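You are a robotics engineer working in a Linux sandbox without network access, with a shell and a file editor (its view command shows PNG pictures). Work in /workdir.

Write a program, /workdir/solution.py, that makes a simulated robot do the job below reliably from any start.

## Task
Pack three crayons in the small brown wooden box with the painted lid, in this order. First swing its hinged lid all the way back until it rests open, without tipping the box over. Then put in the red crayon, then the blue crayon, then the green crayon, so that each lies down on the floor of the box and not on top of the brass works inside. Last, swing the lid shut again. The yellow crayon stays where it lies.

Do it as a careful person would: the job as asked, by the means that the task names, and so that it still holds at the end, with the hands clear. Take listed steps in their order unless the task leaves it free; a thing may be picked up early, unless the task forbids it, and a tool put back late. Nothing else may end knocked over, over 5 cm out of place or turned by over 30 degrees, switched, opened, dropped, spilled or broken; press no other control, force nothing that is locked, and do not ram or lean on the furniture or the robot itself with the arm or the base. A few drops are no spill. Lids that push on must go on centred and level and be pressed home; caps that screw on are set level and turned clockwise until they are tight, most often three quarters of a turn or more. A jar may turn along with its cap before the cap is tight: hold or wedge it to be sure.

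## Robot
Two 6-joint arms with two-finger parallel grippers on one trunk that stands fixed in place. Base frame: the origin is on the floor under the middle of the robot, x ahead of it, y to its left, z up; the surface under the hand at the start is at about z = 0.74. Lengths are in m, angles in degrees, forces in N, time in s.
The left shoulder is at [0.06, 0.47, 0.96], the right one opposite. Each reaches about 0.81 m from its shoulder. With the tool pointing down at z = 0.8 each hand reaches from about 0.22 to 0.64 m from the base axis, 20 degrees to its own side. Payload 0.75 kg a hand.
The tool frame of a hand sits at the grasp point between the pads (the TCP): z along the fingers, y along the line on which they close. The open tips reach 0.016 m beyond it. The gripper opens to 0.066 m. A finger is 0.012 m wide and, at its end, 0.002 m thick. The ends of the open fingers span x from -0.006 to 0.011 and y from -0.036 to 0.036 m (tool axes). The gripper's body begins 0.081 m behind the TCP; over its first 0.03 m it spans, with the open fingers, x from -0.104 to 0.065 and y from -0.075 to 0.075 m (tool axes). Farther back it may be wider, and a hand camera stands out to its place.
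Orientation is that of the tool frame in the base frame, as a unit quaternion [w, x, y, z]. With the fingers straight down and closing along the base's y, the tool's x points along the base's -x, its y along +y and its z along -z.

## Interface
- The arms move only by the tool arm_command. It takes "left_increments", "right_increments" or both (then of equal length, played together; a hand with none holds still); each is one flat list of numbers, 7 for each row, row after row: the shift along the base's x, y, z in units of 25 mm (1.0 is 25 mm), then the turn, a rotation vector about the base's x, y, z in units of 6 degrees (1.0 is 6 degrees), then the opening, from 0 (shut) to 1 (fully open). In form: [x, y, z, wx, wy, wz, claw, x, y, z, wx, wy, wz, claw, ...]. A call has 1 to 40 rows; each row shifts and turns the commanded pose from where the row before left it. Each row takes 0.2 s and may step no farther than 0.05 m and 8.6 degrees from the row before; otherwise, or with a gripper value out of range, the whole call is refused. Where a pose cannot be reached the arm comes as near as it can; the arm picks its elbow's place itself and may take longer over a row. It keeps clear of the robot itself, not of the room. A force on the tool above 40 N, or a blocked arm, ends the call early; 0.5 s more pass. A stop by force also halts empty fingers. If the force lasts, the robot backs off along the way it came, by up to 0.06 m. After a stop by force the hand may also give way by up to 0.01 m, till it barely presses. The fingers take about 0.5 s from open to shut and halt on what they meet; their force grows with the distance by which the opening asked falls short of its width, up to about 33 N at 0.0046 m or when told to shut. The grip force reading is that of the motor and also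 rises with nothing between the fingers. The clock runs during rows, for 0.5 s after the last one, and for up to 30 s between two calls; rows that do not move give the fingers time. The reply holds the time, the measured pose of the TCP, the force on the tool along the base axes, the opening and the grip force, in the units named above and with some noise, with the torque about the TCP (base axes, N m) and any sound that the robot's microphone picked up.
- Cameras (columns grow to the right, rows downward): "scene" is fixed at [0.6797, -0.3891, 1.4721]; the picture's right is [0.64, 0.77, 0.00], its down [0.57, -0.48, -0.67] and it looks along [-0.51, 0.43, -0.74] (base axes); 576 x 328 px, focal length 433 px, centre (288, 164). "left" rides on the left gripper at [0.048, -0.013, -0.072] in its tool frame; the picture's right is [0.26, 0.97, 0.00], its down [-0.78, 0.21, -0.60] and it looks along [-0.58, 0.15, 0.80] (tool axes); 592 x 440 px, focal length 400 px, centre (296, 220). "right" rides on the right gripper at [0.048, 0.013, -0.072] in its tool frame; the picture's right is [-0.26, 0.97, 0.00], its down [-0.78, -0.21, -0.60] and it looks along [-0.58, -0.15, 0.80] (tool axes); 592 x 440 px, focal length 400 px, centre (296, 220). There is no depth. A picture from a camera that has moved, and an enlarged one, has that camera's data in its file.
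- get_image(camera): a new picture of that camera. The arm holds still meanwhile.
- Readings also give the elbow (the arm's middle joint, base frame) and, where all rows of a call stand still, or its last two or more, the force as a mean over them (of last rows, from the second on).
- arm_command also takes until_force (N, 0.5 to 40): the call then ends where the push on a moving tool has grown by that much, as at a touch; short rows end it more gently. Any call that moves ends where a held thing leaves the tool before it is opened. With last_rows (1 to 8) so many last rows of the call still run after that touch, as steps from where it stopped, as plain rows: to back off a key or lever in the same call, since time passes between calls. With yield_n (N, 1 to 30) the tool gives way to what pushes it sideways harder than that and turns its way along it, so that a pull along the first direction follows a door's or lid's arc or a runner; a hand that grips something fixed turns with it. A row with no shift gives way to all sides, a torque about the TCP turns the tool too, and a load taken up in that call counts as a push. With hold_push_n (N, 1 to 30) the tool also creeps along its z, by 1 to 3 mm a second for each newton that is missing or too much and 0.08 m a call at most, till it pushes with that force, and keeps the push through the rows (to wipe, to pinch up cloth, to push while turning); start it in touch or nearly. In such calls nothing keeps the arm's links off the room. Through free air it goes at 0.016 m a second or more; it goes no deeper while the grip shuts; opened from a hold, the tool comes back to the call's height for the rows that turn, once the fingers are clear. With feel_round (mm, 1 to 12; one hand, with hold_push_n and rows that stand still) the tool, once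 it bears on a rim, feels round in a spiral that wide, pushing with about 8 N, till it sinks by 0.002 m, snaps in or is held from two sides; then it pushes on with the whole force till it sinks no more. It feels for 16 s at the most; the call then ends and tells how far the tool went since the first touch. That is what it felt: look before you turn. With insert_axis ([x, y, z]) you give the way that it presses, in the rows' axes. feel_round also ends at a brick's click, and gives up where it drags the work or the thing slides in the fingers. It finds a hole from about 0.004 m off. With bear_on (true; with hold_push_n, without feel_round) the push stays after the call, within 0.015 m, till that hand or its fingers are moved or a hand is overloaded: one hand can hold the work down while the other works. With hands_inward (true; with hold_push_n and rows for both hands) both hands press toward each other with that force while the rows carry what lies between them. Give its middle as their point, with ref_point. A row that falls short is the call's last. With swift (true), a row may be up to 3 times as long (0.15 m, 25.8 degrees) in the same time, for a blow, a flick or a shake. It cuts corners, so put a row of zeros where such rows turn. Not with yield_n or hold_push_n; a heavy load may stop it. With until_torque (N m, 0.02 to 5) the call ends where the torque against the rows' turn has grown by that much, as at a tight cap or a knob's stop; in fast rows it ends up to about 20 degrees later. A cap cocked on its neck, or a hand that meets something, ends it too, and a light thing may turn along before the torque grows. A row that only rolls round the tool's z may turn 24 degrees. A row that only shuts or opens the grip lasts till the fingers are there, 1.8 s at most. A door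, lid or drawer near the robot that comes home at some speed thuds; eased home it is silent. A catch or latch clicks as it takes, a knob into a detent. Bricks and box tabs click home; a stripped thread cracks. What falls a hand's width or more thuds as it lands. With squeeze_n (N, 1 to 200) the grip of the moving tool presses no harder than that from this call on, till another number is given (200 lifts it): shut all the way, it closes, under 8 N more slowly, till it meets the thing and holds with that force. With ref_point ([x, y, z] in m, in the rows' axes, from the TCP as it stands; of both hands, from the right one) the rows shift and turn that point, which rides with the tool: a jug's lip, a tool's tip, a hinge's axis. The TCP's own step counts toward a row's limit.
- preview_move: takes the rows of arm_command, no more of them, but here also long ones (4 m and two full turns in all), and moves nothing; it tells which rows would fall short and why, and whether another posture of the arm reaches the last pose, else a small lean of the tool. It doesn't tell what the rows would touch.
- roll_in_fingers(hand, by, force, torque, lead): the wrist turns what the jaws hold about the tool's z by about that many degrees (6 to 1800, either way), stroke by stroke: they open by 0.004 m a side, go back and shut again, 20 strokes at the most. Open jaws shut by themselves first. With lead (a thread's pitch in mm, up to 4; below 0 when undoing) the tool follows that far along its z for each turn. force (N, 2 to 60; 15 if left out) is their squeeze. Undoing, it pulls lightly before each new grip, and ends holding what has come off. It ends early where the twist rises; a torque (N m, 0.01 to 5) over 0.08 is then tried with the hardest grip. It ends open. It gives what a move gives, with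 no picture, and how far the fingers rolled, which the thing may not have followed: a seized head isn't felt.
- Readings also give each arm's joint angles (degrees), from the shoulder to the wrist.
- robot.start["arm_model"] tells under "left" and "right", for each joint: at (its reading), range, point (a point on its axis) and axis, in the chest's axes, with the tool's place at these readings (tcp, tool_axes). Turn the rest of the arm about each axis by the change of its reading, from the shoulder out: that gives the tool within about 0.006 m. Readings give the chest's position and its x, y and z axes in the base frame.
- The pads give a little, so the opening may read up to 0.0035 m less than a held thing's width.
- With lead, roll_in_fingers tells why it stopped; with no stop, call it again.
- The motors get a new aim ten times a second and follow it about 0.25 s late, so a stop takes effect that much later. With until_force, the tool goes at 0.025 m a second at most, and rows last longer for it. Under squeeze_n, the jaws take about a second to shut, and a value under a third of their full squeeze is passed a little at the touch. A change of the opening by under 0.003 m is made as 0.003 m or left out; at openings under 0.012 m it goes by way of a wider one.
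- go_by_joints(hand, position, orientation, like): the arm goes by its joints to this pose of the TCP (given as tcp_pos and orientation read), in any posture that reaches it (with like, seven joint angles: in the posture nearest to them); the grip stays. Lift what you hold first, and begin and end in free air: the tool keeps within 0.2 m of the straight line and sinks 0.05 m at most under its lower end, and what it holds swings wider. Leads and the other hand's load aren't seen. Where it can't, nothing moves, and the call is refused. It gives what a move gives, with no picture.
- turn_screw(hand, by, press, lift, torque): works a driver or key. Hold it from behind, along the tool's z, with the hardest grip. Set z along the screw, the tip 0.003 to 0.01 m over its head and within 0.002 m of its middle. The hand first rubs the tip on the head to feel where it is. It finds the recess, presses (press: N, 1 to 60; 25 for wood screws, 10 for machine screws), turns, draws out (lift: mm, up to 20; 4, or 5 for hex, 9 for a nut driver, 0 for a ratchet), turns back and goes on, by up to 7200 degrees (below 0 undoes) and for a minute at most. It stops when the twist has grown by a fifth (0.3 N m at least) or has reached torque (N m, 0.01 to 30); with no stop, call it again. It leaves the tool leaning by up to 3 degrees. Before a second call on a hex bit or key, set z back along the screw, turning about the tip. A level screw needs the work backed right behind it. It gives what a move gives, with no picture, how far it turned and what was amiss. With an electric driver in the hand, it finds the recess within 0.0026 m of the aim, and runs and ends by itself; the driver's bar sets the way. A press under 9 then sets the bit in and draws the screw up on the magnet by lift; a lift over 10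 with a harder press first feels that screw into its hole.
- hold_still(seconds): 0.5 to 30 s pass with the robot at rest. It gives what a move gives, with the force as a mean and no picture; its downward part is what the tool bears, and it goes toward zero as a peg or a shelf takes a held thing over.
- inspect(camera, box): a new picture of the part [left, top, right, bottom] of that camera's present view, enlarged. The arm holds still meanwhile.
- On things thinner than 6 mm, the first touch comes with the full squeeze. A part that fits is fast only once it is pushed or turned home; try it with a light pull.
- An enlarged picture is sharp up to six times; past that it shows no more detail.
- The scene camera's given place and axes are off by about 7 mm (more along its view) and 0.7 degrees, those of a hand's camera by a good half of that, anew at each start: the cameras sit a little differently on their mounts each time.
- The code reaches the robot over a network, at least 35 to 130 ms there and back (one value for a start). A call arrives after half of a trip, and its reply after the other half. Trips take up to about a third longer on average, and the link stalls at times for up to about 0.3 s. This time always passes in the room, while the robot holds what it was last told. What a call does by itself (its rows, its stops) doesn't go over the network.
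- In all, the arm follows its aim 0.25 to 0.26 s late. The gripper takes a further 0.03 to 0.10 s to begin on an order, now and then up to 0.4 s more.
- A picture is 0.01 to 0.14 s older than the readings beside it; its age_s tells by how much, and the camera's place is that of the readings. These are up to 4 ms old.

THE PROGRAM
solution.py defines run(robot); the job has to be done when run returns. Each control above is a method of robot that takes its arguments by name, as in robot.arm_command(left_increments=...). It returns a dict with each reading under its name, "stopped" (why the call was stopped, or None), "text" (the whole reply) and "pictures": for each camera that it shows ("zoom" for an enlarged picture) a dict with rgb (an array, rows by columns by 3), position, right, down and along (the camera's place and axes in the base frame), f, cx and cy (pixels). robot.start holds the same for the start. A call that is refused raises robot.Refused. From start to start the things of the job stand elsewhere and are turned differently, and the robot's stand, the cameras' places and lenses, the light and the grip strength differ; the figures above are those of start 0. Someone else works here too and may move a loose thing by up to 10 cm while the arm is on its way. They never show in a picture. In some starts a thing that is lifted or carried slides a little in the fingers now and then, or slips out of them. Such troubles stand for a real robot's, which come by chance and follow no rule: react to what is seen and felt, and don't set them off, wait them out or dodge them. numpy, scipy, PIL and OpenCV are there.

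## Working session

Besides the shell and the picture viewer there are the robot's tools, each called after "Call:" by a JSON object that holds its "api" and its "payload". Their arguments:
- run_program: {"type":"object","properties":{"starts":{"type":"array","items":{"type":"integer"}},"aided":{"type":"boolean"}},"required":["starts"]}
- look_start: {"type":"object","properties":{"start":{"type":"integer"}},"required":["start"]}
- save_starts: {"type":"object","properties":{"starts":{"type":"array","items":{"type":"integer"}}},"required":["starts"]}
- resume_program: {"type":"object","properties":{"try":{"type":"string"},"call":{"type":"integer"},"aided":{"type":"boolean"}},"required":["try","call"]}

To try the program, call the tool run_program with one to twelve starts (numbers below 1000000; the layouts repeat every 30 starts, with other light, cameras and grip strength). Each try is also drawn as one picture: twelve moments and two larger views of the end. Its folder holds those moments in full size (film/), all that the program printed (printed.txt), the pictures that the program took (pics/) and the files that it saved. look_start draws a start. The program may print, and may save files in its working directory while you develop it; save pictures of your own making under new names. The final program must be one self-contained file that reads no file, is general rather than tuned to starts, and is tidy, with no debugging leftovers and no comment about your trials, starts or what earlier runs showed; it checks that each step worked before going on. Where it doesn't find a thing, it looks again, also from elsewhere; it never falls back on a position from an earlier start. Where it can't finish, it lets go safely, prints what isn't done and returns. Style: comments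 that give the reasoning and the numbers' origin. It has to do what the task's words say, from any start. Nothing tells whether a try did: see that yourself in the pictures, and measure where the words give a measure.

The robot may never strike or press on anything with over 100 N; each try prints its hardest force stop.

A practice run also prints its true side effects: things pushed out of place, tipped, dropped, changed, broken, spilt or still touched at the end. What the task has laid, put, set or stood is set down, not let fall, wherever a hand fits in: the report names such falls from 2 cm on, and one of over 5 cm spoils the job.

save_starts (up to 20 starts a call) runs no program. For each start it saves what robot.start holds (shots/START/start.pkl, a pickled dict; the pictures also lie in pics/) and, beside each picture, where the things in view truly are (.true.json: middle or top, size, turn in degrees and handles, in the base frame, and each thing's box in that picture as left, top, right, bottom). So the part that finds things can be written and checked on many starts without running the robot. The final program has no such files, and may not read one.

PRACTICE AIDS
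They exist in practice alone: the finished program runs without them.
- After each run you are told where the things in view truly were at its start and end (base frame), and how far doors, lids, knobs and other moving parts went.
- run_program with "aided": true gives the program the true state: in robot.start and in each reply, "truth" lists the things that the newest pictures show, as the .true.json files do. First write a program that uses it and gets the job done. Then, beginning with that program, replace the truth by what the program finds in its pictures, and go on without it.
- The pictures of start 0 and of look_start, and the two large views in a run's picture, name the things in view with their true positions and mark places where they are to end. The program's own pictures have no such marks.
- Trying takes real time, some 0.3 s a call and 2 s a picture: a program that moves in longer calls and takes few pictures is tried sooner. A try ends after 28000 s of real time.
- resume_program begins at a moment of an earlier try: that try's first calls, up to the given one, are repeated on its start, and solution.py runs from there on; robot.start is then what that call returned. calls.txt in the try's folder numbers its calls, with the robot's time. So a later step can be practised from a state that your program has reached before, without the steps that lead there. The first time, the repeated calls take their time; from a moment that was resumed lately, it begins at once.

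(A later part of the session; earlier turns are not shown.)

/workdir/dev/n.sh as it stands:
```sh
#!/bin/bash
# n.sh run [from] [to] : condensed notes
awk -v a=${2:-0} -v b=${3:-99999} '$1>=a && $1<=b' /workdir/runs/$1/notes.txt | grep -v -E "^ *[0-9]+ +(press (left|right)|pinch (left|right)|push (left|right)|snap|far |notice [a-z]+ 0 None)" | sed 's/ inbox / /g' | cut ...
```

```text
truly, at the end (base frame, m): music box lid middle [0.426, -0.061, 0.816], turned to -0.0 degrees (shut 0.0, open 100.0); wax crayon middle [0.464, -0.081, 0.765], turned 155.0 degrees; music box middle [0.427, -0.061, 0.775], turned -115.0 degrees; wax crayon middle [0.393, -0.037, 0.765], turned -25.0 degrees; wax crayon middle [0.454, 0.0, 0.765], turned 65.0 degrees; sewing run button middle [0.455, -0.36, 0.93], slid to -0.0 (shut 0.0, open 0.003); bobbin winder middle [0.51, -0.59, 1.014], slid to 0.0 (shut 0.0, open 0.02); stitch dial middle [0.435, -0.615, 0.9], turned to 0.0 degrees (shut 0.0, open 180.0); sewing machine middle [0.502, -0.465, 0.876], turned -90.0 degrees; presser foot middle [0.521, -0.314, 0.858], slid to 0.0003 (shut 0.0, open 0.016); sewing hand wheel middle [0.51, -0.684, 0.945], turned to 0.0 degrees (shut 0.0, open 360.0); sewing machine switch middle [0.406, -0.615, 0.77], turned to -10.0 degrees (shut -10.0, open 10.0); music box crank middle [0.403, -0.156, 0.769], turned to -0.0 degrees (shut 0.0, open 360.0); wax crayon middle [0.28, 0.17, 0.745], turned 90.0 degrees; wool ball middle [0.433, 0.174, 0.764], turned 91.0 degrees
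truly, parts that move: music box lid turns from 0 (shut) to 100 (open) degrees: -0 at the start, -0 to 100 on the way, -0 at the end; sewing run button slides from 0 (shut) to 3 (open) mm: -0 at the start, -0 to -0 on the way, -0 at the end; presser foot slides from 0 (shut) to 16 (open) mm: 0.3 at the start, 0.3 to 0.3 on the way, 0.3 at the end; music box crank turns from 0 (shut) to 360 (open) degrees: -0 at the start, -0 to -0 on the way, -0 at the end; stitch dial turns from 0 (shut) to 180 (open) degrees: 0 at the start, 0 to 0 on the way, 0 at the end; winder cone turns from 0 (shut) to 360 (open) degrees: 0 at the start, 0 to 0 on the way, 0 at the end; lantern switch turns from -10 (shut) to 10 (open) degrees: -10 at the start, -10 to -10 on the way, -10 at the end; sewing machine switch turns from -10 (shut) to 10 (open) degrees: -10 at the start, -10 to -10 on the way, -10 at the end
calls 182 cpu 109

start 4039: the program ran to its end; ended at 553 s after 195 calls; force stops 0; side effects: none; picture: runs/040_start4039/film.png
truly, at the start (base frame, m): music box lid middle [0.499, -0.003, 0.816], turned to -0.0 degrees (shut 0.0, open 100.0); wax crayon middle [0.245, -0.131, 0.745], turned 147.0 degrees; music box middle [0.5, -0.004, 0.775], turned -147.0 degrees; wax crayon middle [0.228, 0.11, 0.745], turned -179.0 degrees; wax crayon middle [0.288, 0.063, 0.745], turned -178.0 degrees; sewing run button middle [0.505, -0.31, 0.93], slid to -0.0 (shut 0.0, open 0.003); music box crank middle [0.429, -0.072, 0.769], turned to -0.0 degrees (shut 0.0, open 360.0); wax crayon middle [0.33, 0.22, 0.745], turned 90.0 degrees; presser foot middle [0.571, -0.264, 0.858], slid to 0.0003 (shut 0.0, open 0.016); wool ball middle [0.483, 0.224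, 0.764], turned 91.0 degrees; wool ball middle [0.482, 0.318, 0.767], turned 90.0 degrees; sewing machine middle [0.552, -0.415, 0.876], turned -90.0 degrees; winder cone middle [0.63, 0.3, 0.825], turned to 0.0 degrees (shut 0.0, open 360.0); wool winder crank middle [0.578, 0.355, 0.795], turned to 0.0 degrees (shut 0.0, open 360.0)
truly, at the end (base frame, m): music box lid middle [0.5, -0.003, 0.816], turned to -0.0 degrees (shut 0.0, open 100.0); wax crayon middle [0.478, 0.03, 0.765], turned 123.0 degrees; music box middle [0.501, -0.004, 0.775], turned -147.0 degrees; wax crayon middle [0.516, -0.041, 0.765], turned 126.0 degrees; wax crayon middle [0.556, 0.033, 0.765], turned 33.0 degrees; sewing run button middle [0.505, -0.31, 0.93], slid to -0.0 (shut 0.0, open 0.003); bobbin winder middle [0.56, -0.54, 1.014], slid to 0.0 (shut 0.0, open 0.02); stitch dial middle [0.485, -0.565, 0.9], turned to 0.0 degrees (shut 0.0, open 180.0); sewing machine middle [0.552, -0.415, 0.876], turned -90.0 degrees; sewing hand wheel middle [0.56, -0.634, 0.945], turned to 0.0 degrees (shut 0.0, open 360.0); cotton patch middle [0.37, 0.5, 0.74], its own corners [[0.27, 0.6, 0.74], [0.27, 0.4, 0.74], [0.47, 0.4, 0.74], [0.47, 0.6, 0.74]], 100% lying open; sewing machine switch middle [0.456, -0.565, 0.77], turned to -10.0 degrees (shut -10.0, open 10.0); wool ball middle [0.482, 0.318, 0.767], turned 90.0 degrees; presser foot middle [0.571, -0.264, 0.858], slid to 0.0003 (shut 0.0, open 0.016); wax crayon middle [0.33, 0.22, 0.745], turned 90.0 degrees; wool winder crank middle [0.578, 0.355, 0.795], turned to 0.0 degrees (shut 0.0, open 360.0)
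truly, parts that move: music box lid turns from 0 (shut) to 100 (open) degrees: -0 at the start, -0 to 100 on the way, -0 at the end; sewing run button slides from 0 (shut) to 3 (open) mm: -0 at the start, -0 to -0 on the way, -0 at the end; music box crank turns from 0 (shut) to 360 (open) degrees: -0 at the start, -0 to -0 on the way, -0 at the end; presser foot slides from 0 (shut) to 16 (open) mm: 0.3 at the start, 0.3 to 0.3 on the way, 0.3 at the end; winder cone turns from 0 (shut) to 360 (open) degrees: 0 at the start, 0 to 0 on the way, 0 at the end; wool winder crank turns from 0 (shut) to 360 (open) degrees: 0 at the start, 0 to 0 on the way, 0 at the end; lantern crank turns from 0 (shut) to 360 (open) degrees: -0 at the start, -0 to -0 on the way, -0 at the end; sewing machine switch turns from -10 (shut) to 10 (open) degrees: -10 at the start, -10 to -10 on the way, -10 at the end
calls 196 cpu 113

start 4340: the program ran to its end; ended at 491 s after 154 calls; force stops 1, the hardest at 46 N; side effects: music box was pushed out of place; wax crayon n2 is still touched; picture: runs/040_start4340/film.png
truly, at the start (base frame, m): music box lid middle [0.449, 0.0, 0.816], turned to -0.0 degrees (shut 0.0, open 100.0); wax crayon middle [0.286, -0.232, 0.745], turned -166.0 degrees; music box middle [0.448, 0.001, 0.775], turned 52.0 degrees; wax crayon middle [0.288, 0.129, 0.745], turned 35.0 degrees; wax crayon middle [0.308, 0.029, 0.745], turned 3.0 degrees; sewing run button middle [0.555, -0.26, 0.93], slid to -0.0 (shut 0.0, open 0.003); sewing needle bar middle [0.604, -0.255, 0.875], slid to 0.0004 (shut 0.0, open 0.022); presser foot middle [0.621, -0.214, 0.858], slid to 0.0003 (shut 0.0, open 0.016); wax crayon middle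 [0.38, 0.27, 0.745], turned 90.0 degrees; music box crank middle [0.493, 0.088, 0.769], turned to -0.0 degrees (shut 0.0, open 360.0); sewing machine middle [0.602, -0.365, 0.876], turned -90.0 degrees; wool ball middle [0.533, 0.274, 0.764], turned 91.0 degrees; wool ball middle [0.532, 0.368, 0.767], turned 90.0 degrees; sewing machine switch middle [0.506, -0.515, 0.77], turned to -10.0 degrees (shut -10.0, open 10.0)
truly, at the end (base frame, m): music box lid middle [0.447, -0.066, 0.868], turned to 75.9 degrees (shut 0.0, open 100.0); wax crayon middle [0.454, -0.069, 0.765], turned 128.0 degrees; music box middle [0.476, -0.103, 0.775], turned 38.0 degrees; wax crayon middle [0.271, 0.1, 0.749], turned 34.0 degrees; wax crayon middle [0.301, 0.007, 0.745], turned 5.0 degrees; wax crayon middle [0.38, 0.27, 0.745], turned 90.0 degrees; music box barrel middle [0.465, -0.089, 0.778], turned to -0.3 degrees (shut 0.0, open 360.0); music box crank middle [0.541, -0.03, 0.769], turned to -1.1 degrees (shut 0.0, open 360.0); presser foot middle [0.621, -0.214, 0.858], slid to 0.0003 (shut 0.0, open 0.016)
truly, parts that move: music box lid turns from 0 (shut) to 100 (open) degrees: -0 at the start, -0 to 100 on the way, 75.9 at the end; sewing run button slides from 0 (shut) to 3 (open) mm: -0 at the start, -0 to -0 on the way, -0 at the end; sewing needle bar slides from 0 (shut) to 22 (open) mm: 0.4 at the start, 0.4 to 0.4 on the way, 0.4 at the end; presser foot slides from 0 (shut) to 16 (open) mm: 0.3 at the start, 0.3 to 0.3 on the way, 0.3 at the end; music box crank turns from 0 (shut) to 360 (open) degrees: -0 at the start, -3.2 to -0 on the way, -1.1 at the end; sewing machine switch turns from -10 (shut) to 10 (open) degrees: -10 at the start, -10 to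 -10 on the way, -10 at the end; wool winder crank turns from 0 (shut) to 360 (open) degrees: 0 at the start, 0 to 0 on the way, 0 at the end; stitch dial turns from 0 (shut) to 180 (open) degrees: 0 at the start, 0 to 0 on the way, 0 at the end
Setback: the blue crayon has slid in the fingers
Setback: the blue crayon has slid in the fingers
Setback: a pose was out of reach
Setback: a pose was out of reach
Setback: a pose was out of reach
Setback: a pose was out of reach
Setback: a pose was out of reach
Setback: a pose was out of reach
Setback: a pose was out of reach
Setback: a pose was out of reach
Setback: a pose was out of reach
Setback: a pose was out of reach
Setback: a pose was out of reach
Setback: a pose was out of reach
Setback: a pose was out of reach
Setback: a pose was out of reach
Setback: a pose was out of reach
Setback: a pose was out of reach
Not done: pack the blue crayon, pack the green crayon, shut the lid
calls 155 cpu 114

start 4641: the program ran to its end; ended at 636 s after 220 calls; force stops 0; side effects: none; picture: runs/040_start4641/film.png
truly, at the start (base frame, m): music box lid middle [0.532, -0.002, 0.816], turned to -0.0 degrees (shut 0.0, open 100.0); wax crayon middle [0.258, -0.102, 0.745], turned -6.0 degrees; music box middle [0.531, -0.003, 0.775], turned 146.0 degrees; wax crayon middle [0.324, 0.201, 0.745], turned 6.0 degrees; wax crayon middle [0.257, 0.186, 0.745], turned 164.0 degrees; sewing run button middle [0.505, -0.21, 0.93], slid to -0.0 (shut 0.0, open 0.003); presser foot middle [0.571, -0.164, 0.858], slid to 0.0003 (shut 0.0, open 0.016); music box crank middle [0.441, 0.036, 0.769], turned to -0.0 degrees (shut 0.0, open 360.0); sewing machine middle [0.552, -0.315, 0.876], turned -90.0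 degrees; wax crayon middle [0.33, 0.32, 0.745], turned 90.0 degrees; wool ball middle [0.483, 0.324, 0.764], turned 91.0 degrees
truly, at the end (base frame, m): music box lid middle [0.527, -0.012, 0.816], turned to -0.0 degrees (shut 0.0, open 100.0); wax crayon middle [0.547, 0.023, 0.765], turned 55.0 degrees; music box middle [0.526, -0.013, 0.775], turned 146.0 degrees; wax crayon middle [0.501, -0.044, 0.765], turned 56.0 degrees; wax crayon middle [0.472, 0.026, 0.765], turned -35.0 degrees; stitch dial middle [0.485, -0.465, 0.9], turned to 0.0 degrees (shut 0.0, open 180.0); bobbin winder middle [0.56, -0.44, 1.014], slid to 0.0 (shut 0.0, open 0.02); sewing hand wheel middle [0.56, -0.534, 0.945], turned to 0.0 degrees (shut 0.0, open 360.0); wax crayon middle [0.33, 0.32, 0.745], turned 90.0 degrees; sewing machine middle [0.552, -0.315, 0.876], turned -90.0 degrees; sewing machine switch middle [0.456, -0.465, 0.77], turned to -10.0 degrees (shut -10.0, open 10.0); wool ball middle [0.482, 0.418, 0.767], turned 90.0 degrees; wool ball middle [0.483, 0.324, 0.764], turned 91.0 degrees; cotton reel middle [0.39, -0.6, 0.762], turned 90.0 degrees; cotton patch middle [0.37, 0.6, 0.74], its own corners [[0.27, 0.7, 0.74], [0.27, 0.5, 0.74], [0.47, 0.5, 0.74], [0.47, 0.7, 0.74]], 100% lying open; cotton reel middle [0.44, -0.6, 0.762], turned 90.0 degrees
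truly, parts that move: music box lid turns from 0 (shut) to 100 (open) degrees: -0 at the start, -0 to 100 on the way, -0 at the end; sewing run button slides from 0 (shut) to 3 (open) mm: -0 at the start, -0 to -0 on the way, -0 at the end; presser foot slides from 0 (shut) to 16 (open) mm: 0.3 at the start, 0.3 to 0.3 on the way, 0.3 at the end; music box crank turns from 0 (shut) to 360 (open) degrees: -0 at the start, -0 to -0 on the way, -0 at the end; wool winder crank turns from 0 (shut) to 360 (open) degrees: 0 at the start, 0 to 0 on the way, 0 at the end; winder cone turns from 0 (shut) to 360 (open) degrees: 0 at the start, 0 to 0 on the way, 0 at the end; sewing machine switch turns from -10 (shut) to 10 (open) degrees: -10 at the start, -10 to -10 on the way, -10 at the end; stitch dial turns from 0 (shut) to 180 (open) degrees: 0 at the start, 0 to 0 on the way, 0 at the end
calls 221 cpu 146

start 4942: the program ran to its end; ended at 553 s after 199 calls; force stops 0; side effects: none; picture: runs/040_start4942/film.png
truly, at the start (base frame, m): music box lid middle [0.428, 0.103, 0.816], turned to -0.0 degrees (shut 0.0, open 100.0); wax crayon middle [0.333, -0.116, 0.745], turned -38.0 degrees; music box middle [0.429, 0.103, 0.775], turned -102.0 degrees; wax crayon middle [0.301, 0.149, 0.745], turned 22.0 degrees; wax crayon middle [0.341, -0.033, 0.745], turned -68.0 degrees; sewing run button middle [0.505, -0.21, 0.93], slid to -0.0 (shut 0.0, open 0.003); music box crank middle [0.426, 0.005, 0.769], turned to -0.0 degrees (shut 0.0, open 360.0); presser foot middle [0.571, -0.164, 0.858], slid to 0.0003 (shut 0.0, open 0.016); wax crayon middle [0.33, 0.32, 0.745], turned 90.0 degrees; wool ball middle [0.483, 0.324, 0.764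], turned 91.0 degrees; wool ball middle [0.482, 0.418, 0.767], turned 90.0 degrees; sewing machine middle [0.552, -0.315, 0.876], turned -90.0 degrees; winder cone middle [0.63, 0.4, 0.825], turned to 0.0 degrees (shut 0.0, open 360.0); wool winder crank middle [0.578, 0.455, 0.795], turned to 0.0 degrees (shut 0.0, open 360.0); wool winder middle [0.63, 0.345, 0.765], turned -90.0 degrees; bobbin winder middle [0.56, -0.44, 1.014], slid to 0.0 (shut 0.0, open 0.02)
truly, at the end (base frame, m): music box lid middle [0.432, 0.099, 0.816], turned to -0.0 degrees (shut 0.0, open 100.0); wax crayon middle [0.393, 0.106, 0.765], turned 170.0 degrees; music box middle [0.434, 0.099, 0.775], turned -100.0 degrees; stitch dial middle [0.485, -0.465, 0.9], turned to 0.0 degrees (shut 0.0, open 180.0); bobbin winder middle [0.56, -0.44, 1.014], slid to 0.0 (shut 0.0, open 0.02); sewing hand wheel middle [0.56, -0.534, 0.945], turned to 0.0 degrees (shut 0.0, open 360.0); sewing run button middle [0.505, -0.21, 0.93], slid to -0.0 (shut 0.0, open 0.003); wax crayon middle [0.33, 0.32, 0.745], turned 90.0 degrees; sewing machine middle [0.552, -0.315, 0.876], turned -90.0 degrees; sewing machine switch middle [0.456, -0.465, 0.77], turned to -10.0 degrees (shut -10.0, open 10.0); cotton reel middle [0.39, -0.6, 0.762], turned 90.0 degrees; sewing needle bar middle [0.554, -0.205, 0.875], slid to 0.0004 (shut 0.0, open 0.022); cotton reel middle [0.44, -0.6, 0.762], turned 90.0 degrees; wool winder crank middle [0.578, 0.455, 0.795], turned to 0.0 degrees (shut 0.0, open 360.0); winder cone middle [0.63, 0.4, 0.825], turned to 0.0 degrees (shut 0.0, open 360.0); cotton reel middle [0.49, -0.6, 0.762], turned 90.0 degrees
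truly, parts that move: music box lid turns from 0 (shut) to 100 (open) degrees: -0 at the start, -0 to 100 on the way, -0 at the end; sewing run button slides from 0 (shut) to 3 (open) mm: -0 at the start, -0 to -0 on the way, -0 at the end; music box crank turns from 0 (shut) to 360 (open) degrees: -0 at the start, -0 to -0 on the way, -0 at the end; presser foot slides from 0 (shut) to 16 (open) mm: 0.3 at the start, 0.3 to 0.3 on the way, 0.3 at the end; winder cone turns from 0 (shut) to 360 (open) degrees: 0 at the start, 0 to 0 on the way, 0 at the end; wool winder crank turns from 0 (shut) to 360 (open) degrees: 0 at the start, 0 to 0 on the way, 0 at the end; bobbin winder slides from 0 (shut) to 20 (open) mm: 0 at the start, 0 to 0 on the way, 0 at the end; stitch dial turns from 0 (shut) to 180 (open) degrees: 0 at the start, 0 to 0 on the way, 0 at the end
calls 200 cpu 101

start 5243: the program ran to its end; ended at 679 s after 237 calls; force stops 0; side effects: none; picture: runs/040_start5243/film.png
truly, at the start (base frame, m): music box lid middle [0.552, 0.008, 0.816], turned to -0.0 degrees (shut 0.0, open 100.0); wax crayon middle [0.316, -0.111, 0.745], turned -56.0 degrees; music box middle [0.551, 0.009, 0.775], turned 38.0 degrees; wax crayon middle [0.42, 0.154, 0.745], turned -48.0 degrees; wax crayon middle [0.298, 0.124, 0.745], turned 50.0 degrees; cotton reel middle [0.44, -0.65, 0.762], turned 90.0 degrees; stitch dial middle [0.535, -0.515, 0.9], turned to 0.0 degrees (shut 0.0, open 180.0); sewing hand wheel middle [0.61, -0.584, 0.945], turned to 0.0 degrees (shut 0.0, open 360.0); wax crayon middle [0.38, 0.27, 0.745], turned 90.0 degrees; cotton reel middle [0.49, -0.65, 0.762], turned 90.0 degrees; bobbin winder middle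 [0.61, -0.49, 1.014], slid to 0.0 (shut 0.0, open 0.02); cotton reel middle [0.54, -0.65, 0.762], turned 90.0 degrees; wool ball middle [0.533, 0.274, 0.764], turned 91.0 degrees; cotton reel middle [0.59, -0.65, 0.762], turned 90.0 degrees; wool ball middle [0.532, 0.368, 0.767], turned 90.0 degrees
truly, at the end (base frame, m): music box lid middle [0.543, 0.012, 0.816], turned to -0.0 degrees (shut 0.0, open 100.0); wax crayon middle [0.52, 0.048, 0.765], turned 118.0 degrees; music box middle [0.543, 0.013, 0.775], turned 27.0 degrees; wax crayon middle [0.484, -0.018, 0.765], turned -153.0 degrees; stitch dial middle [0.535, -0.515, 0.9], turned to 0.0 degrees (shut 0.0, open 180.0); bobbin winder middle [0.61, -0.49, 1.014], slid to 0.0 (shut 0.0, open 0.02); sewing run button middle [0.555, -0.26, 0.93], slid to -0.0 (shut 0.0, open 0.003); sewing hand wheel middle [0.61, -0.584, 0.945], turned to 0.0 degrees (shut 0.0, open 360.0); sewing machine middle [0.602, -0.365, 0.876], turned -90.0 degrees; wax crayon middle [0.38, 0.27, 0.745], turned 90.0 degrees; sewing machine switch middle [0.506, -0.515, 0.77], turned to -10.0 degrees (shut -10.0, open 10.0); cotton patch middle [0.42, 0.55, 0.74], its own corners [[0.32, 0.65, 0.74], [0.32, 0.45, 0.74], [0.52, 0.45, 0.74], [0.52, 0.65, 0.74]], 100% lying open; wool ball middle [0.532, 0.368, 0.767], turned 90.0 degrees; cotton reel middle [0.44, -0.65, 0.762], turned 90.0 degrees; wool ball middle [0.533, 0.274, 0.764], turned 91.0 degrees
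truly, parts that move: music box lid turns from 0 (shut) to 100 (open) degrees: -0 at the start, -0 to 100 on the way, -0 at the end; stitch dial turns from 0 (shut) to 180 (open) degrees: 0 at the start, 0 to 0 on the way, 0 at the end; sewing hand wheel turns from 0 (shut) to 360 (open) degrees: 0 at the start, 0 to 0 on the way, 0 at the end; bobbin winder slides from 0 (shut) to 20 (open) mm: 0 at the start, 0 to 0 on the way, 0 at the end; wool winder crank turns from 0 (shut) to 360 (open) degrees: 0 at the start, 0 to 0 on the way, 0 at the end; sewing machine switch turns from -10 (shut) to 10 (open) degrees: -10 at the start, -10 to -10 on the way, -10 at the end; presser foot slides from 0 (shut) to 16 (open) mm: 0.3 at the start, 0.3 to 0.3 on the way, 0.3 at the end; winder cone turns from 0 (shut) to 360 (open) degrees: 0 at the start, 0 to 0 on the way, 0 at the end
Setback: the blue crayon has slid in the fingers
Setback: the blue crayon cannot go in as it is held
calls 238 cpu 162

start 5544: the program ran to its end; ended at 559 s after 193 calls; force stops 0; side effects: none; picture: runs/040_start5544/film.png
truly, at the start (base frame, m): music box lid middle [0.496, 0.048, 0.816], turned to -0.0 degrees (shut 0.0, open 100.0); wax crayon middle [0.302, -0.24, 0.745], turned 53.0 degrees; music box middle [0.497, 0.047, 0.775], turned -139.0 degrees; wax crayon middle [0.34, 0.246, 0.745], turned 109.0 degrees; wax crayon middle [0.311, 0.111, 0.745], turned 175.0 degrees; sewing run button middle [0.505, -0.21, 0.93], slid to -0.0 (shut 0.0, open 0.003); wax crayon middle [0.33, 0.32, 0.745], turned 90.0 degrees; wool ball middle [0.483, 0.324, 0.764], turned 91.0 degrees; wool ball middle [0.482, 0.418, 0.767], turned 90.0 degrees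; music box crank middle [0.436, -0.029, 0.769], turned to -0.0 degrees (shut 0.0, open 360.0); presser foot middle [0.571, -0.164, 0.858], slid to 0.0003 (shut 0.0, open 0.016); winder cone middle [0.63, 0.4, 0.825], turned to 0.0 degrees (shut 0.0, open 360.0); wool winder crank middle [0.578, 0.455, 0.795], turned to 0.0 degrees (shut 0.0, open 360.0); wool winder middle [0.63, 0.345, 0.765], turned -90.0 degrees; sewing machine middle [0.552, -0.315, 0.876], turned -90.0 degrees
truly, at the end (base frame, m): music box lid middle [0.497, 0.048, 0.816], turned to -0.0 degrees (shut 0.0, open 100.0); wax crayon middle [0.473, 0.08, 0.765], turned 132.0 degrees; music box middle [0.497, 0.047, 0.775], turned -138.0 degrees; wax crayon middle [0.523, 0.014, 0.765], turned 131.0 degrees; wax crayon middle [0.546, 0.093, 0.765], turned 42.0 degrees; stitch dial middle [0.485, -0.465, 0.9], turned to 0.0 degrees (shut 0.0, open 180.0); bobbin winder middle [0.56, -0.44, 1.014], slid to 0.0 (shut 0.0, open 0.02); sewing hand wheel middle [0.56, -0.534, 0.945], turned to 0.0 degrees (shut 0.0, open 360.0); sewing machine middle [0.552, -0.315, 0.876], turned -90.0 degrees; sewing machine switch middle [0.456, -0.465, 0.77], turned to -10.0 degrees (shut -10.0, open 10.0); wax crayon middle [0.33, 0.32, 0.745], turned 90.0 degrees; cotton reel middle [0.39, -0.6, 0.762], turned 90.0 degrees; wool ball middle [0.483, 0.324, 0.764], turned 91.0 degrees; cotton reel middle [0.44, -0.6, 0.762], turned 90.0 degrees; cotton reel middle [0.49, -0.6, 0.762], turned 90.0 degrees; presser foot middle [0.571, -0.164, 0.858], slid to 0.0003 (shut 0.0, open 0.016)
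truly, parts that move: music box lid turns from 0 (shut) to 100 (open) degrees: -0 at the start, -0 to 100 on the way, -0 at the end; sewing run button slides from 0 (shut) to 3 (open) mm: -0 at the start, -0 to -0 on the way, -0 at the end; music box crank turns from 0 (shut) to 360 (open) degrees: -0 at the start, -0 to -0 on the way, -0 at the end; presser foot slides from 0 (shut) to 16 (open) mm: 0.3 at the start, 0.3 to 0.3 on the way, 0.3 at the end; winder cone turns from 0 (shut) to 360 (open) degrees: 0 at the start, 0 to 0 on the way, 0 at the end; wool winder crank turns from 0 (shut) to 360 (open) degrees: 0 at the start, 0 to 0 on the way, 0 at the end; stitch dial turns from 0 (shut) to 180 (open) degrees: 0 at the start, 0 to 0 on the way, 0 at the end; bobbin winder slides from 0 (shut) to 20 (open) mm: 0 at the start, 0 to 0 on the way, 0 at the end
Setback: the green crayon has slid in the fingers
calls 194 cpu 106

start 5845: the program ran to its end; ended at 575 s after 209 calls; force stops 0; side effects: none; picture: runs/040_start5845/film.png
truly, at the start (base frame, m): music box lid middle [0.569, 0.063, 0.816], turned to -0.0 degrees (shut 0.0, open 100.0); wax crayon middle [0.383, -0.16, 0.745], turned -87.0 degrees; music box middle [0.568, 0.062, 0.775], turned 143.0 degrees; wax crayon middle [0.29, 0.229, 0.745], turned -29.0 degrees; wax crayon middle [0.365, 0.156, 0.745], turned 5.0 degrees; sewing run button middle [0.555, -0.16, 0.93], slid to -0.0 (shut 0.0, open 0.003); sewing needle bar middle [0.604, -0.155, 0.875], slid to 0.0004 (shut 0.0, open 0.022); presser foot middle [0.621, -0.114, 0.858], slid to 0.0003 (shut 0.0, open 0.016); music box crank middle [0.48, 0.106, 0.769], turned to -0.0 degrees (shut 0.0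, open 360.0); sewing machine middle [0.603, -0.265, 0.876], turned -90.0 degrees; wax crayon middle [0.38, 0.37, 0.745], turned 90.0 degrees; bobbin winder middle [0.61, -0.39, 1.014], slid to 0.0 (shut 0.0, open 0.02); stitch dial middle [0.535, -0.415, 0.9], turned to 0.0 degrees (shut 0.0, open 180.0); wool ball middle [0.533, 0.374, 0.764], turned 91.0 degrees
truly, at the end (base frame, m): music box lid middle [0.564, 0.062, 0.816], turned to -0.0 degrees (shut 0.0, open 100.0); music box middle [0.563, 0.061, 0.775], turned 146.0 degrees; wax crayon middle [0.537, 0.029, 0.765], turned 56.0 degrees; stitch dial middle [0.535, -0.415, 0.9], turned to 0.0 degrees (shut 0.0, open 180.0); bobbin winder middle [0.61, -0.39, 1.014], slid to 0.0 (shut 0.0, open 0.02); sewing hand wheel middle [0.61, -0.483, 0.945], turned to 0.0 degrees (shut 0.0, open 360.0); cotton reel middle [0.44, -0.55, 0.762], turned 90.0 degrees; sewing machine switch middle [0.506, -0.415, 0.77], turned to -10.0 degrees (shut -10.0, open 10.0); wool ball middle [0.533, 0.374, 0.764], turned 91.0 degrees; cotton reel middle [0.49, -0.55, 0.762], turned 90.0 degrees; sewing machine middle [0.603, -0.265, 0.876], turned -90.0 degrees; cotton reel middle [0.54, -0.55, 0.762], turned 90.0 degrees
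truly, parts that move: music box lid turns from 0 (shut) to 100 (open) degrees: -0 at the start, -0 to 100 on the way, -0 at the end; sewing run button slides from 0 (shut) to 3 (open) mm: -0 at the start, -0 to -0 on the way, -0 at the end; sewing needle bar slides from 0 (shut) to 22 (open) mm: 0.4 at the start, 0.4 to 0.4 on the way, 0.4 at the end; presser foot slides from 0 (shut) to 16 (open) mm: 0.3 at the start, 0.3 to 0.3 on the way, 0.3 at the end; music box crank turns from 0 (shut) to 360 (open) degrees: -0 at the start, -0 to -0 on the way, -0 at the end; bobbin winder slides from 0 (shut) to 20 (open) mm: 0 at the start, 0 to 0 on the way, 0 at the end; stitch dial turns from 0 (shut) to 180 (open) degrees: 0 at the start, 0 to 0 on the way, 0 at the end; wool winder crank turns from 0 (shut) to 360 (open) degrees: 0 at the start, 0 to 0 on the way, 0 at the end
Setback: the blue crayon has slid in the fingers
calls 210 cpu 129

start 6146: the program ran to its end; ended at 653 s after 225 calls; force stops 0; side effects: none; picture: runs/040_start6146/film.png
truly, at the start (base frame, m): music box lid middle [0.484, 0.105, 0.816], turned to -0.0 degrees (shut 0.0, open 100.0); wax crayon middle [0.305, -0.182, 0.745], turned -125.0 degrees; music box middle [0.483, 0.106, 0.775], turned 42.0 degrees; wax crayon middle [0.216, 0.323, 0.745], turned -66.0 degrees; wax crayon middle [0.221, 0.193, 0.745], turned 132.0 degrees; sewing run button middle [0.455, -0.16, 0.93], slid to -0.0 (shut 0.0, open 0.003); presser foot middle [0.521, -0.114, 0.858], slid to 0.0003 (shut 0.0, open 0.016); wool ball middle [0.433, 0.374, 0.764], turned 91.0 degrees; sewing machine middle [0.502, -0.265, 0.876], turned -90.0 degrees; wax crayon middle [0.28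, 0.37, 0.745], turned 90.0 degrees; music box crank middle [0.542, 0.184, 0.769], turned to -0.0 degrees (shut 0.0, open 360.0); bobbin winder middle [0.51, -0.39, 1.014], slid to 0.0 (shut 0.0, open 0.02); wool ball middle [0.432, 0.468, 0.767], turned 90.0 degrees; stitch dial middle [0.435, -0.415, 0.9], turned to 0.0 degrees (shut 0.0, open 180.0); winder cone middle [0.58, 0.45, 0.825], turned to 0.0 degrees (shut 0.0, open 360.0); wool winder middle [0.58, 0.395, 0.765], turned -90.0 degrees
truly, at the end (base frame, m): music box lid middle [0.483, 0.105, 0.816], turned to -0.0 degrees (shut 0.0, open 100.0); music box middle [0.483, 0.106, 0.775], turned 42.0 degrees; wax crayon middle [0.512, 0.077, 0.765], turned 132.0 degrees; wax crayon middle [0.434, 0.06, 0.765], turned -138.0 degrees; bobbin winder middle [0.51, -0.39, 1.014], slid to 0.0 (shut 0.0, open 0.02); stitch dial middle [0.435, -0.415, 0.9], turned to 0.0 degrees (shut 0.0, open 180.0); sewing hand wheel middle [0.51, -0.484, 0.945], turned to 0.0 degrees (shut 0.0, open 360.0); sewing machine switch middle [0.406, -0.415, 0.77], turned to -10.0 degrees (shut -10.0, open 10.0); sewing machine middle [0.502, -0.265, 0.876], turned -90.0 degrees; wax crayon middle [0.28, 0.37, 0.745], turned 90.0 degrees; wool ball middle [0.433, 0.374, 0.764], turned 91.0 degrees; cotton reel middle [0.34, -0.55, 0.762], turned 90.0 degrees; cotton reel middle [0.39, -0.55, 0.762], turned 90.0 degrees; cotton reel middle [0.44, -0.55, 0.762], turned 90.0 degrees; sewing needle bar middle [0.504, -0.155, 0.875], slid to 0.0004 (shut 0.0, open 0.022); cotton reel middle [0.49, -0.55, 0.762], turned 90.0 degrees
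truly, parts that move: music box lid turns from 0 (shut) to 100 (open) degrees: -0 at the start, -0 to 100 on the way, -0 at the end; sewing run button slides from 0 (shut) to 3 (open) mm: -0 at the start, -0 to -0 on the way, -0 at the end; presser foot slides from 0 (shut) to 16 (open) mm: 0.3 at the start, 0.3 to 0.3 on the way, 0.3 at the end; music box crank turns from 0 (shut) to 360 (open) degrees: -0 at the start, -0 to -0 on the way, -0 at the end; bobbin winder slides from 0 (shut) to 20 (open) mm: 0 at the start, 0 to 0 on the way, 0 at the end; stitch dial turns from 0 (shut) to 180 (open) degrees: 0 at the start, 0 to 0 on the way, 0 at the end; winder cone turns from 0 (shut) to 360 (open) degrees: 0 at the start, -0.2 to 0 on the way, -0.2 at the end; wool winder crank turns from 0 (shut) to 360 (open) degrees: 0 at the start, 0 to 0 on the way, -0 at the end
Setback: the green crayon has slid in the fingers
calls 226 cpu 158
```

```bash
cd /workdir; W=200 dev/n.sh 040_start4340 | head -120
```

```text
  9 machine[0.598 -0.378 -0.197] true [0.602, -0.365, 0.876] 0.0
  9 locate box 1.72 [0.98 0.987 1 0.987]
  9 notice red 0.935 [0.283 -0.244 0.745 4.94 0]
  9 notice blue 0.95 [0.284 0.12 0.745 2.3 0]
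  9 notice green 0.771 [0.308 0.0198 0.745 1.63 0]
  9 notice yellow 1 [0.375 0.272 0.745 3.17 0]
  9 ## Done: find the box
  9 plan lid True left 0.859 0 55
 13 track left 2 1.01 box [447 -1 52] lid 0.0 /[-0] err [-2.3 -0.8] 0.0
 13 machine[0.597 -0.377 -0.197] true [0.602, -0.365, 0.876] 0.0
 13 plan lid True left 0.527 0.027 55
 16 track scene 1 0.984 box [447 -1 52] lid 0.1 /[-0] err [-2.1 -0.9] 0.2
 18 track scene 1 0.969 box [447 -1 52] lid 0.1 /[-0] err [-2.1 -0.8] 0.1
 19 track left 1 0.956 box [447 -1 52] lid 0.1 /[-0] err [-2.1 -0.6] 0.2
 22 tab width 0.04 miss [0.4 0.1 0.5] 0.2 F [15.4 -19.4 -0.8]
 30 track left 2 0.958 box [447 0 52] lid 53.3 /[53.6] err [-1 -2.8] -0.4
 30 machine[0.6 -0.374 -0.197] true [0.602, -0.365, 0.876] 0.0
 30 plan lid False right 0.392 53.3 100
 35 track right 2 0.856 box [446 -0 52] lid 53.5 /[53.6] err [-2.1 -3] -0.3
 35 machine[0.604 -0.363 -0.197] true [0.602, -0.365, 0.876] 0.0
 35 plan lid False right 0.098 53.5 100
 38 track scene 1 0.937 box [446 -0 52] lid 53.6 /[53.6] err [-2 -2.7] -0.4
 40 track scene 1 0.948 box [446 -0 52] lid 53.6 /[53.6] err [-1.9 -2.7] -0.5
 43 pushed miss [2 -1.5 0.7] 0.2 F [-4.4 -7.2 1.9]
 49 track right 2 1.07 box [445 1 52] lid 99.5 /[100] err [-1.1 -1.4] -0.4
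 49 ## Done: open the lid
 51 notice red 1 [0.285 -0.23 0.745 5.01 0]
 51 on table red 0.889 [-282 -20.6 5 -128 -0] err [0.7 0 0] yaw -0 dip -0/0
 51 notice yellow -0.05 [0.271 -0.356 0.745 0.261 0]
 51 direct red 0.392 right rear [-0.677 6.11 -35] -1.86
 54 hover 0.947 [-282 -20.2 5 -128 -0] err [0.4 0.2 0] yaw -0 dip -0/0
 56 down miss [-0.7 -0.4 -0.9] 0.3 F [1.1 2.7 10.5]
 57 grip 0.0093 miss [-0.6 -0.8 -0.6] 0.4 F [0.6 -1.2 0.5]
 58 entry 0.34 [-0.648 40.8 -30.7 47.1]
 60 track scene 1 0.857 box [446 1 52] lid 100.0 /[100] err [-1.1 -2.2] -0.1
 62 track scene 1 0.83 box [446 1 52] lid 100.1 /[100] err [-1.1 -2.2] -0.0
 63 hold [2 0.2 0.2 0.2 -1.8] [5.8 26.7 127 174 41.9] err [0.6 -5.3 1.9] yaw -22 dip 42/54 true [8 28 125] z [88 163]
 63 track right 1 0.622 box [446 0 52] lid 100.1 /[100] err [-1.5 -2.3] -0.0
 65 hold [-0.2 -0 0.9 0 -1.1] [-3 31.9 84.8 175 41.8] err [-0.1 -2.3 2.8] yaw -22 dip 42/53 true [-3 31 82] z [45 119]
 65 track right 1 0 box [446 0 52] lid 100.1 /[100] err [-1.5 -2.3] -0.0
 67   in 0 miss [3 1.5 2.4] 1.3 F [12.9 10.9 5.9]
 67 inserted box [446 0 52] lid 100.1 /[100] err [-1.5 -2.3] -0.0 [-9.7 37.2 57.4 174 41.1] err [-0.4 -2.4 1.4] yaw -22 dip 41/51 true [-9 36 56] z [20 92] miss [3 1.5 2.4] 1.3 F [12.9 10.9 5.9]
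 74 track right 1 1.18 box [445 1 52] lid 99.7 /[100] err [-1.6 -1.5] -0.3
 76 track right 1 1.06 box [445 1 52] lid 99.6 /[100] err [-1.3 -1.2] -0.3
 76 in box red 1 [2.6 38.2 26.2 178 -2.3] err [1.7 -2.1 1.2] yaw 1 dip -2/0 true [2 40 25] z [20 31]
 76 ## Done: pack the red crayon
 79 notice blue 1 [0.289 0.13 0.745 2.22 0]
 79 on table blue 0.778 [3.6 200 5 73.1 0] err [2 -0.9 0] yaw -0 dip 0/0
 79 notice green 0.398 [0.306 0.058 0.745 4.68 0]
 79 notice yellow 0.1 [0.315 0.0528 0.745 4.78 0]
 79 direct blue 1.3 right front [0.816 6.97 -34.9] -12
 81 relay 1.03 right right [0.404 7.94 -30.6] -11.8 [0.32 -0.164 0.745 1.91 -0]
 84 notice blue 1 [0.29 0.128 0.745 2.22 0]
 84 on table blue 0.728 [3.3 201 5 72.6 0] err [1.2 -0.5 0] yaw -1 dip 0/0
 84 notice green 0.394 [0.304 0.054 0.745 4.67 0]
 84 notice yellow 0.0872 [0.313 0.0574 0.745 5 0]
 87 hover 0.716 [3.4 202 5 72.8 0] err [1 0.2 0] yaw -1 dip 0/0
 89 down miss [0.6 0.6 1.2] 0.3 F [-8.8 -19.4 7.4]
 90 grip 0.0093 miss [0.6 1.1 1.6] 0.4 F [1.3 4 -0.5]
 91 entry 0.644 [0.613 45.3 -5.64 47.5]
 93 track scene 1 0.803 box [446 1 52] lid 100.1 /[100] err [-0.9 -2.1] -0.0
 95 track scene 1 0.769 box [446 1 52] lid 100.2 /[100] err [-0.9 -2.1] 0.1
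 96 hold [7.8 -0.2 20.4 -0.1 -24.8] [19 -28.1 109 173 70] err [-1.1 -4.3 -11.7] yaw -10 dip 70/67 true [22 -28 121] z [77 165]
 96 track right 1 0.909 box [446 1 52] lid 100.2 /[100] err [-0.7 -2.1] 0.1
 96 ## Setback: the blue crayon has slid in the fingers
 97 entry 0.388 [-0.48 32.7 -1.81 40.3]
 99 track scene 1 0.798 box [446 1 52] lid 100.3 /[100] err [-0.7 -1.8] 0.1
101 track scene 1 0.79 box [446 1 52] lid 100.3 /[100] err [-0.7 -1.8] 0.1
102 hold [-11.9 0.2 -2.8 0.1 7.8] [-30.1 -29.7 132 0.2 25] err [1.9 0.3 1.8] yaw -1 dip 25/30 true [-32 -30 130] z [102 157]
102 track right 1 1.09 box [446 2 52] lid 100.3 /[100] err [-0.6 -1.7] 0.0
102 ## Setback: the blue crayon has slid in the fingers
104 ## Setback: a pose was out of reach
107 ## Setback: a pose was out of reach
110 ## Setback: a pose was out of reach
113 ## Setback: a pose was out of reach
116 retry [63.6 66.4 20.8 6.38 87.3 -57.7]
118 ## Setback: a pose was out of reach
121 ## Setback: a pose was out of reach
124 ## Setback: a pose was out of reach
127 ## Setback: a pose was out of reach
130 ## Setback: a pose was out of reach
133 ## Setback: a pose was out of reach
136 ## Setback: a pose was out of reach
139 ## Setback: a pose was out of reach
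142 ## Setback: a pose was out of reach
145 ## Setback: a pose was out of reach
148 ## Setback: a pose was out of reach
151 ## Setback: a pose was out of reach
154 ## Not done: pack the blue crayon, pack the green crayon, shut the lid
```

View /workdir/runs/040_start4340/film.png

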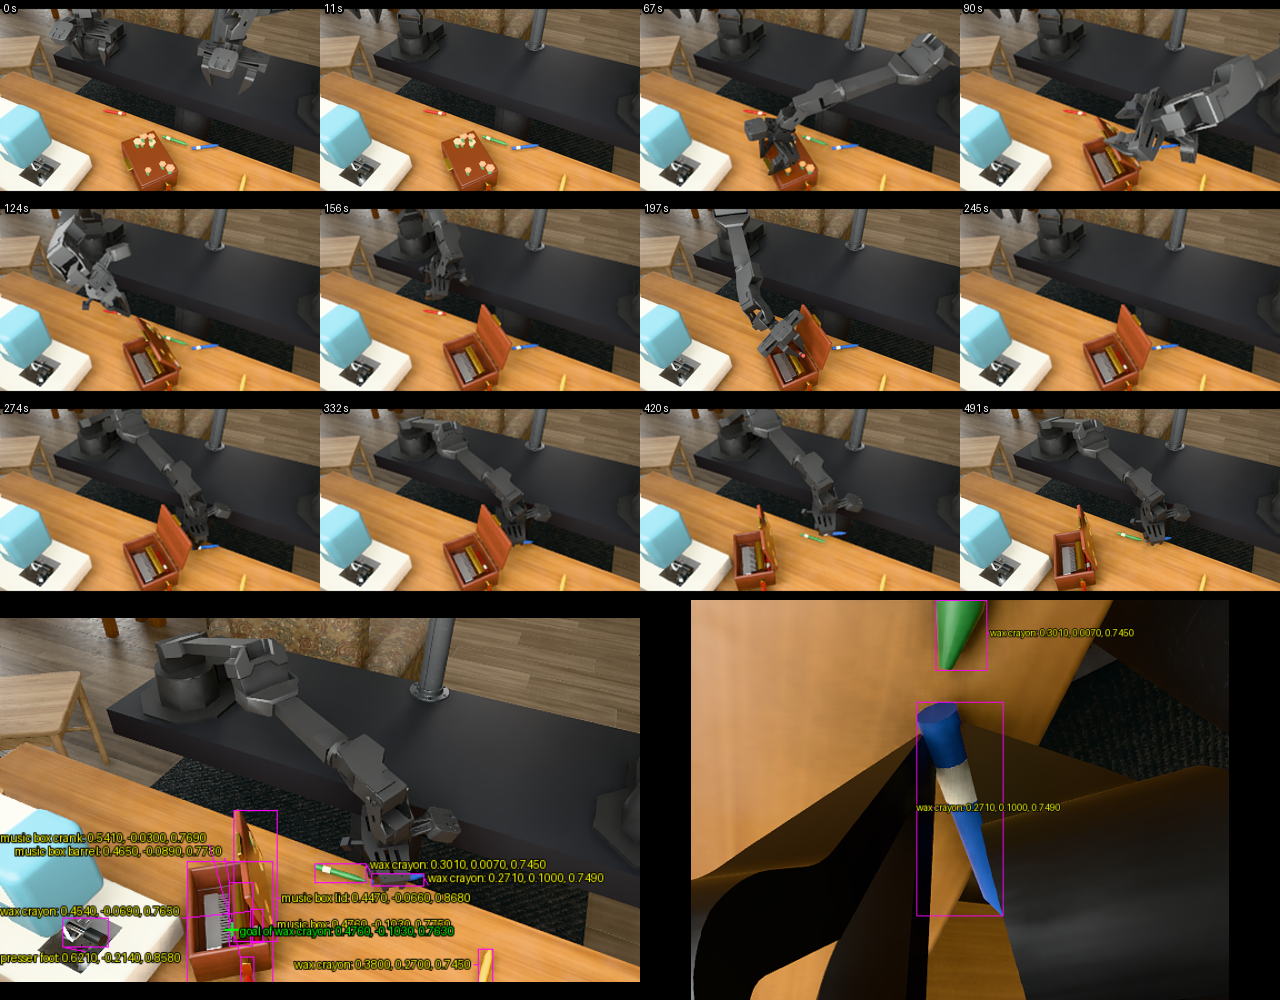

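```bash
cd /workdir; cat src/p6_arm.py; sed -n 1,260p src/p1_geom.py | grep -n -A70 "^SHOULDER" | head -130
```

```text
# ---------------------------------------------------------------------------
# Moving an arm whose joints are soft and sticky
# ---------------------------------------------------------------------------

class Setback(Exception):
    """A step went otherwise than planned; it is worth looking again and starting it anew."""


# Travel of the tool in one row of 0.2 s; a degree of turn counts as 4.3 mm.
BRISK, GENTLE, CREEPING = 30 * MM, 8 * MM, 3 * MM
# With the elbow straighter than this, friction reads as over 30 N on the tool. It then
# turns slowly, and a stop by force does not yet mean that the arm has met something.
STRETCHED = ELBOW_KINK + 34 * DEG
STIFFNESS = np.array([130, 220, 1000, 70, 1000, 35])   # N m per radian, from force and lag readings


class Arm:
    def __init__(self, robot, hand, belief):
        self.robot, self.hand, self.belief = robot, hand, belief
        self.opening = FULL_OPENING
        self.way = np.zeros(6, int)      # the direction in which each joint last turned
        self.trim = np.zeros(6)          # the lead that each joint still lacked in recent moves
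        self.read(robot.start)
        self.aim, self.aim_known = forward(hand, self.q), False   # the commanded pose

    def read(self, reply):
        w, x, y, z = reply[self.hand + "_orientation"]
        pose = shift(reply[self.hand + "_tcp_pos"]) @ turn(Rotation.from_quat([x, y, z, w]).as_rotvec())
        self.q, self.width = joints(self.hand, pose), reply[self.hand + "_grip_width"]
        self.belief.arm_moved(self.hand, self.q)

    def tool(self):
        return self.belief.tool(self.hand, self.q)

    def aim_for(self, q):
        """The command that leaves the joints at q: it must lead them by their sag under gravity
        and, in the direction they turn, by their friction (degrees, from command minus reading)."""
        upper, fore = np.sin(q[1] + ELBOW_KINK), np.sin(q[1] + q[2])
        sag = np.array([0, 1.35 * upper + 0.55 * fore, 0.4 * fore, 0, 0, 0])
        friction = np.array([0.14, 0.48 + 0.5 * abs(sag[1]), 0.4, 0.15, 0.22, 0.1])
        q = q + (friction * self.way - sag) * DEG + self.trim
        q[2] = max(q[2], ELBOW_KINK + 9 * DEG)   # a straighter arm counts as out of reach
        q[5] = np.clip(q[5], -174 * DEG, 174 * DEG)
        return forward(self.hand, q)

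    def rows_to(self, aim):
        step, twist = origin(aim) - origin(self.aim), rotation_vector(aim @ inverse(self.aim))
        count = 1 + int(max(length(step) / 0.048, length(twist) / (8.4 * DEG)))
        self.aim = aim
        return [[*step / count / 0.025, *twist / count / (6 * DEG), self.opening / FULL_OPENING]] * count

    def synchronise(self):
        """Rows count from the commanded pose, which no reading tells; a move by joints sets it."""
        self.way[:] = 0
        self.aim = self.aim_for(self.q)
        x, y, z, w = Rotation.from_matrix(self.aim[:3, :3]).as_quat().tolist()
        try:
            self.read(self.robot.go_by_joints(hand=self.hand, position=origin(self.aim).tolist(),
                                              orientation=[w, x, y, z]))
            self.aim_known = True
        except self.robot.Refused:
            self.aim = forward(self.hand, self.q)

    def send(self, rows, **options):
        for start in range(0, len(rows), 40):
            increments = np.ravel(rows[start:start + 40]).tolist()
            reply = self.robot.arm_command(**{self.hand + "_increments": increments}, **options)
            self.read(reply)
            if reply["stopped"] or "out of reach" in reply["text"]:
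                self.aim, self.aim_known = forward(self.hand, self.q), False   # it is now about where the arm stands
                raise Setback(reply["stopped"] or "a pose was out of reach")

    def follow(self, path, pace, touching=False, retries=2):
        """Go through these joint readings and come to rest."""
        path = np.vstack([self.q, path])
        turns = np.abs(np.diff(path, axis=0))
        turns[:, 2] *= 1 + 2.5 * ramp(path[1:, 2], STRETCHED, STRETCHED - 6 * DEG)
        travel = np.maximum(length(np.diff(origin(forward(self.hand, path)), axis=0)), 4.3 * MM / DEG * turns.max(1))
        passed = np.append(0, np.cumsum(travel + 1e-9))
        stops = np.linspace(0, passed[-1], 2 + int(passed[-1] / pace))
        postures = np.stack([np.interp(stops, passed, column) for column in path.T], axis=1)
        rows, run = [], np.zeros(6)
        for before, q in zip(postures, postures[1:]):
            way = np.where(np.abs(q - before) > 0.005 * DEG, np.sign(q - before), 0).astype(int)
            run = np.where(way == self.way, run, 0) + np.abs(q - before)
            self.way = way
            rows += self.rows_to(self.aim_for(q))
        try:
            self.send(rows + 2 * self.rows_to(self.aim))
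        except Setback as why:
            if self.q[2] > STRETCHED or "force" not in str(why) or not retries:
                raise
            note('retry', self.q / DEG) #DEV
            self.synchronise()
            reached = length(postures[:-1] - self.q).argmin()
            return self.follow(postures[reached + 1:], 0.6 * pace, touching, retries - 1)
        if not touching:
            lack = np.clip(path[-1] - self.q, -0.6 * DEG, 0.6 * DEG)
            self.trim += 0.3 * lack * (run > 0.15 * DEG)

    def move(self, tools, pace=GENTLE, touching=False):
        """Take the tool through these true poses."""
        self.follow(self.belief.readings(self.hand, np.asarray(tools)), pace, touching)

    def settle(self, tool, tolerance=1.2 * MM):
        """Mend what a move left over. The shoulder is too sticky for such small steps, so the
        other joints make them, which costs a fraction of a degree in the tool's attitude."""
        for _ in range(3):
            miss = origin(tool) - origin(self.tool())
            if length(miss) < tolerance * (1 + (self.q[2] < STRETCHED + 3 * DEG)):   # stretched, it overshoots
                return
            if length(miss) > 5 * MM:
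                self.move(tool, CREEPING)
                continue
            slope = np.diag([1, 0, 1, 1, 1, 0]) @ tcp_slope(self.hand, self.q)
            self.follow(self.q + slope @ np.linalg.solve(slope.T @ slope + 1e-3 * np.eye(3), miss), CREEPING)

    def bear_down(self, tool, point, forces):
        """Keep this true pose, with a point of the tool pushing down; one force vector for each row."""
        q = self.belief.readings(self.hand, tool)
        gives = forces @ tcp_slope(self.hand, q, point).T / STIFFNESS
        self.way[:] = [0, 1, 0, 0, 0, 0]
        self.send([row for give in gives for row in self.rows_to(self.aim_for(q + give))])

    def grip(self, opening, **options):
        """Set the fingers, with the arm's command eased so that it pushes on nothing."""
        self.way[:] = 0
        rows = self.rows_to(self.aim_for(self.q))
        self.opening = opening
        self.send(rows + 3 * self.rows_to(self.aim), **options)
89:SHOULDER = {"left": np.array([0.06, 0.47, 0.96]), "right": np.array([0.06, -0.47, 0.96])}
90-UPPER_ARM, FOREARM, WRIST_TO_TCP = 0.30586, 0.3, 0.19972
91-ELBOW_KINK = 11.226 * DEG
92-FULL_OPENING = 0.066
93-DOWN = turn(EY, np.pi)
94-
95-
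96-def forward(hand, q):
97-    """Tool pose for waist, shoulder, elbow, forearm roll, wrist pitch and wrist roll."""
98-    q = np.moveaxis(np.asarray(q, float), -1, 0)
99-    upper = UPPER_ARM * np.array([np.sin(ELBOW_KINK), 0, np.cos(ELBOW_KINK)])
100-    return (shift(SHOULDER[hand]) @ turn(EZ, q[0]) @ turn(EY, q[1]) @ shift(upper)
101-            @ turn(EY, q[2]) @ shift(FOREARM * EZ) @ turn(EZ, q[3]) @ turn(EY, q[4])
102-            @ turn(EZ, q[5]) @ shift(WRIST_TO_TCP * EZ))
103-
104-
105-def joints(hand, tool):
106-    """The elbow-up solution; out of reach it comes with a straight elbow."""
107-    wrist = carry(tool, -WRIST_TO_TCP * EZ) - SHOULDER[hand]
108-    waist = np.arctan2(wrist[..., 1], wrist[..., 0])
109-    cosine = (length(wrist) ** 2 - UPPER_ARM ** 2 - FOREARM ** 2) / (2 * UPPER_ARM * FOREARM)
110-    bend = np.arccos(np.clip(cosine, -1, 1))
111-    upper = (np.arctan2(length(wrist[..., :2]), wrist[..., 2])
112-             - np.arctan2(FOREARM * np.sin(bend), UPPER_ARM + FOREARM * np.cos(bend)))
113-    m = turn(EY, -upper - bend) @ turn(EZ, -waist) @ tool
114-    return np.stack([waist, upper - ELBOW_KINK, bend + ELBOW_KINK,
115-                     np.arctan2(m[..., 1, 2], m[..., 0, 2]),
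116-                     np.arccos(np.clip(m[..., 2, 2], -1, 1)),
117-                     np.arctan2(m[..., 2, 1], -m[..., 2, 0])], axis=-1)
118-
119-
120-def tcp_slope(hand, q, point=(0, 0, 0)):
121-    """For each joint, how the TCP, or another point of the tool, moves with it."""
122-    return (carry(forward(hand, q + 1e-5 * np.eye(6)), point) - carry(forward(hand, q), point)) / 1e-5
123-
124-
125-def nominal_mount(hand):
126-    """The hand camera in the tool frame, as the pictures' data give it."""
127-    side = 1 if hand == "left" else -1
128-    along = unit([-0.5768, 0.1530 * side, 0.8024])
129-    right = unit(np.cross(along, EZ))
130-    mount = shift([0.0484, -0.0128 * side, -0.0725])
131-    mount[:3, :3] = np.stack([right, np.cross(along, right), along], axis=1)
132-    return mount
133-
134-
135-# ---------------------------------------------------------------------------
136-# Shapes (sizes measured in calibrated pictures)
137-# ---------------------------------------------------------------------------
138-
139-def block(x, y, z):
140-    """Low and high corner of a cuboid, from three ranges in mm."""
141-    return np.array([x, y, z], float).T * MM
142-
143-
144-def corners(cuboid):
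145-    return np.array(list(itertools.product(*cuboid.T)))
146-
147-
148-def displacement(cuboid, before, after):
149-    return length(carry(after, corners(cuboid)) - carry(before, corners(cuboid))).max()
150-
151-
152-def grown(cuboid, by):
153-    return cuboid + np.array([[-by], [by]])
154-
155-
156-def lattice(cuboid, counts):
157-    return np.array(list(itertools.product(*map(np.linspace, *cuboid, counts))))
158-
159-
```

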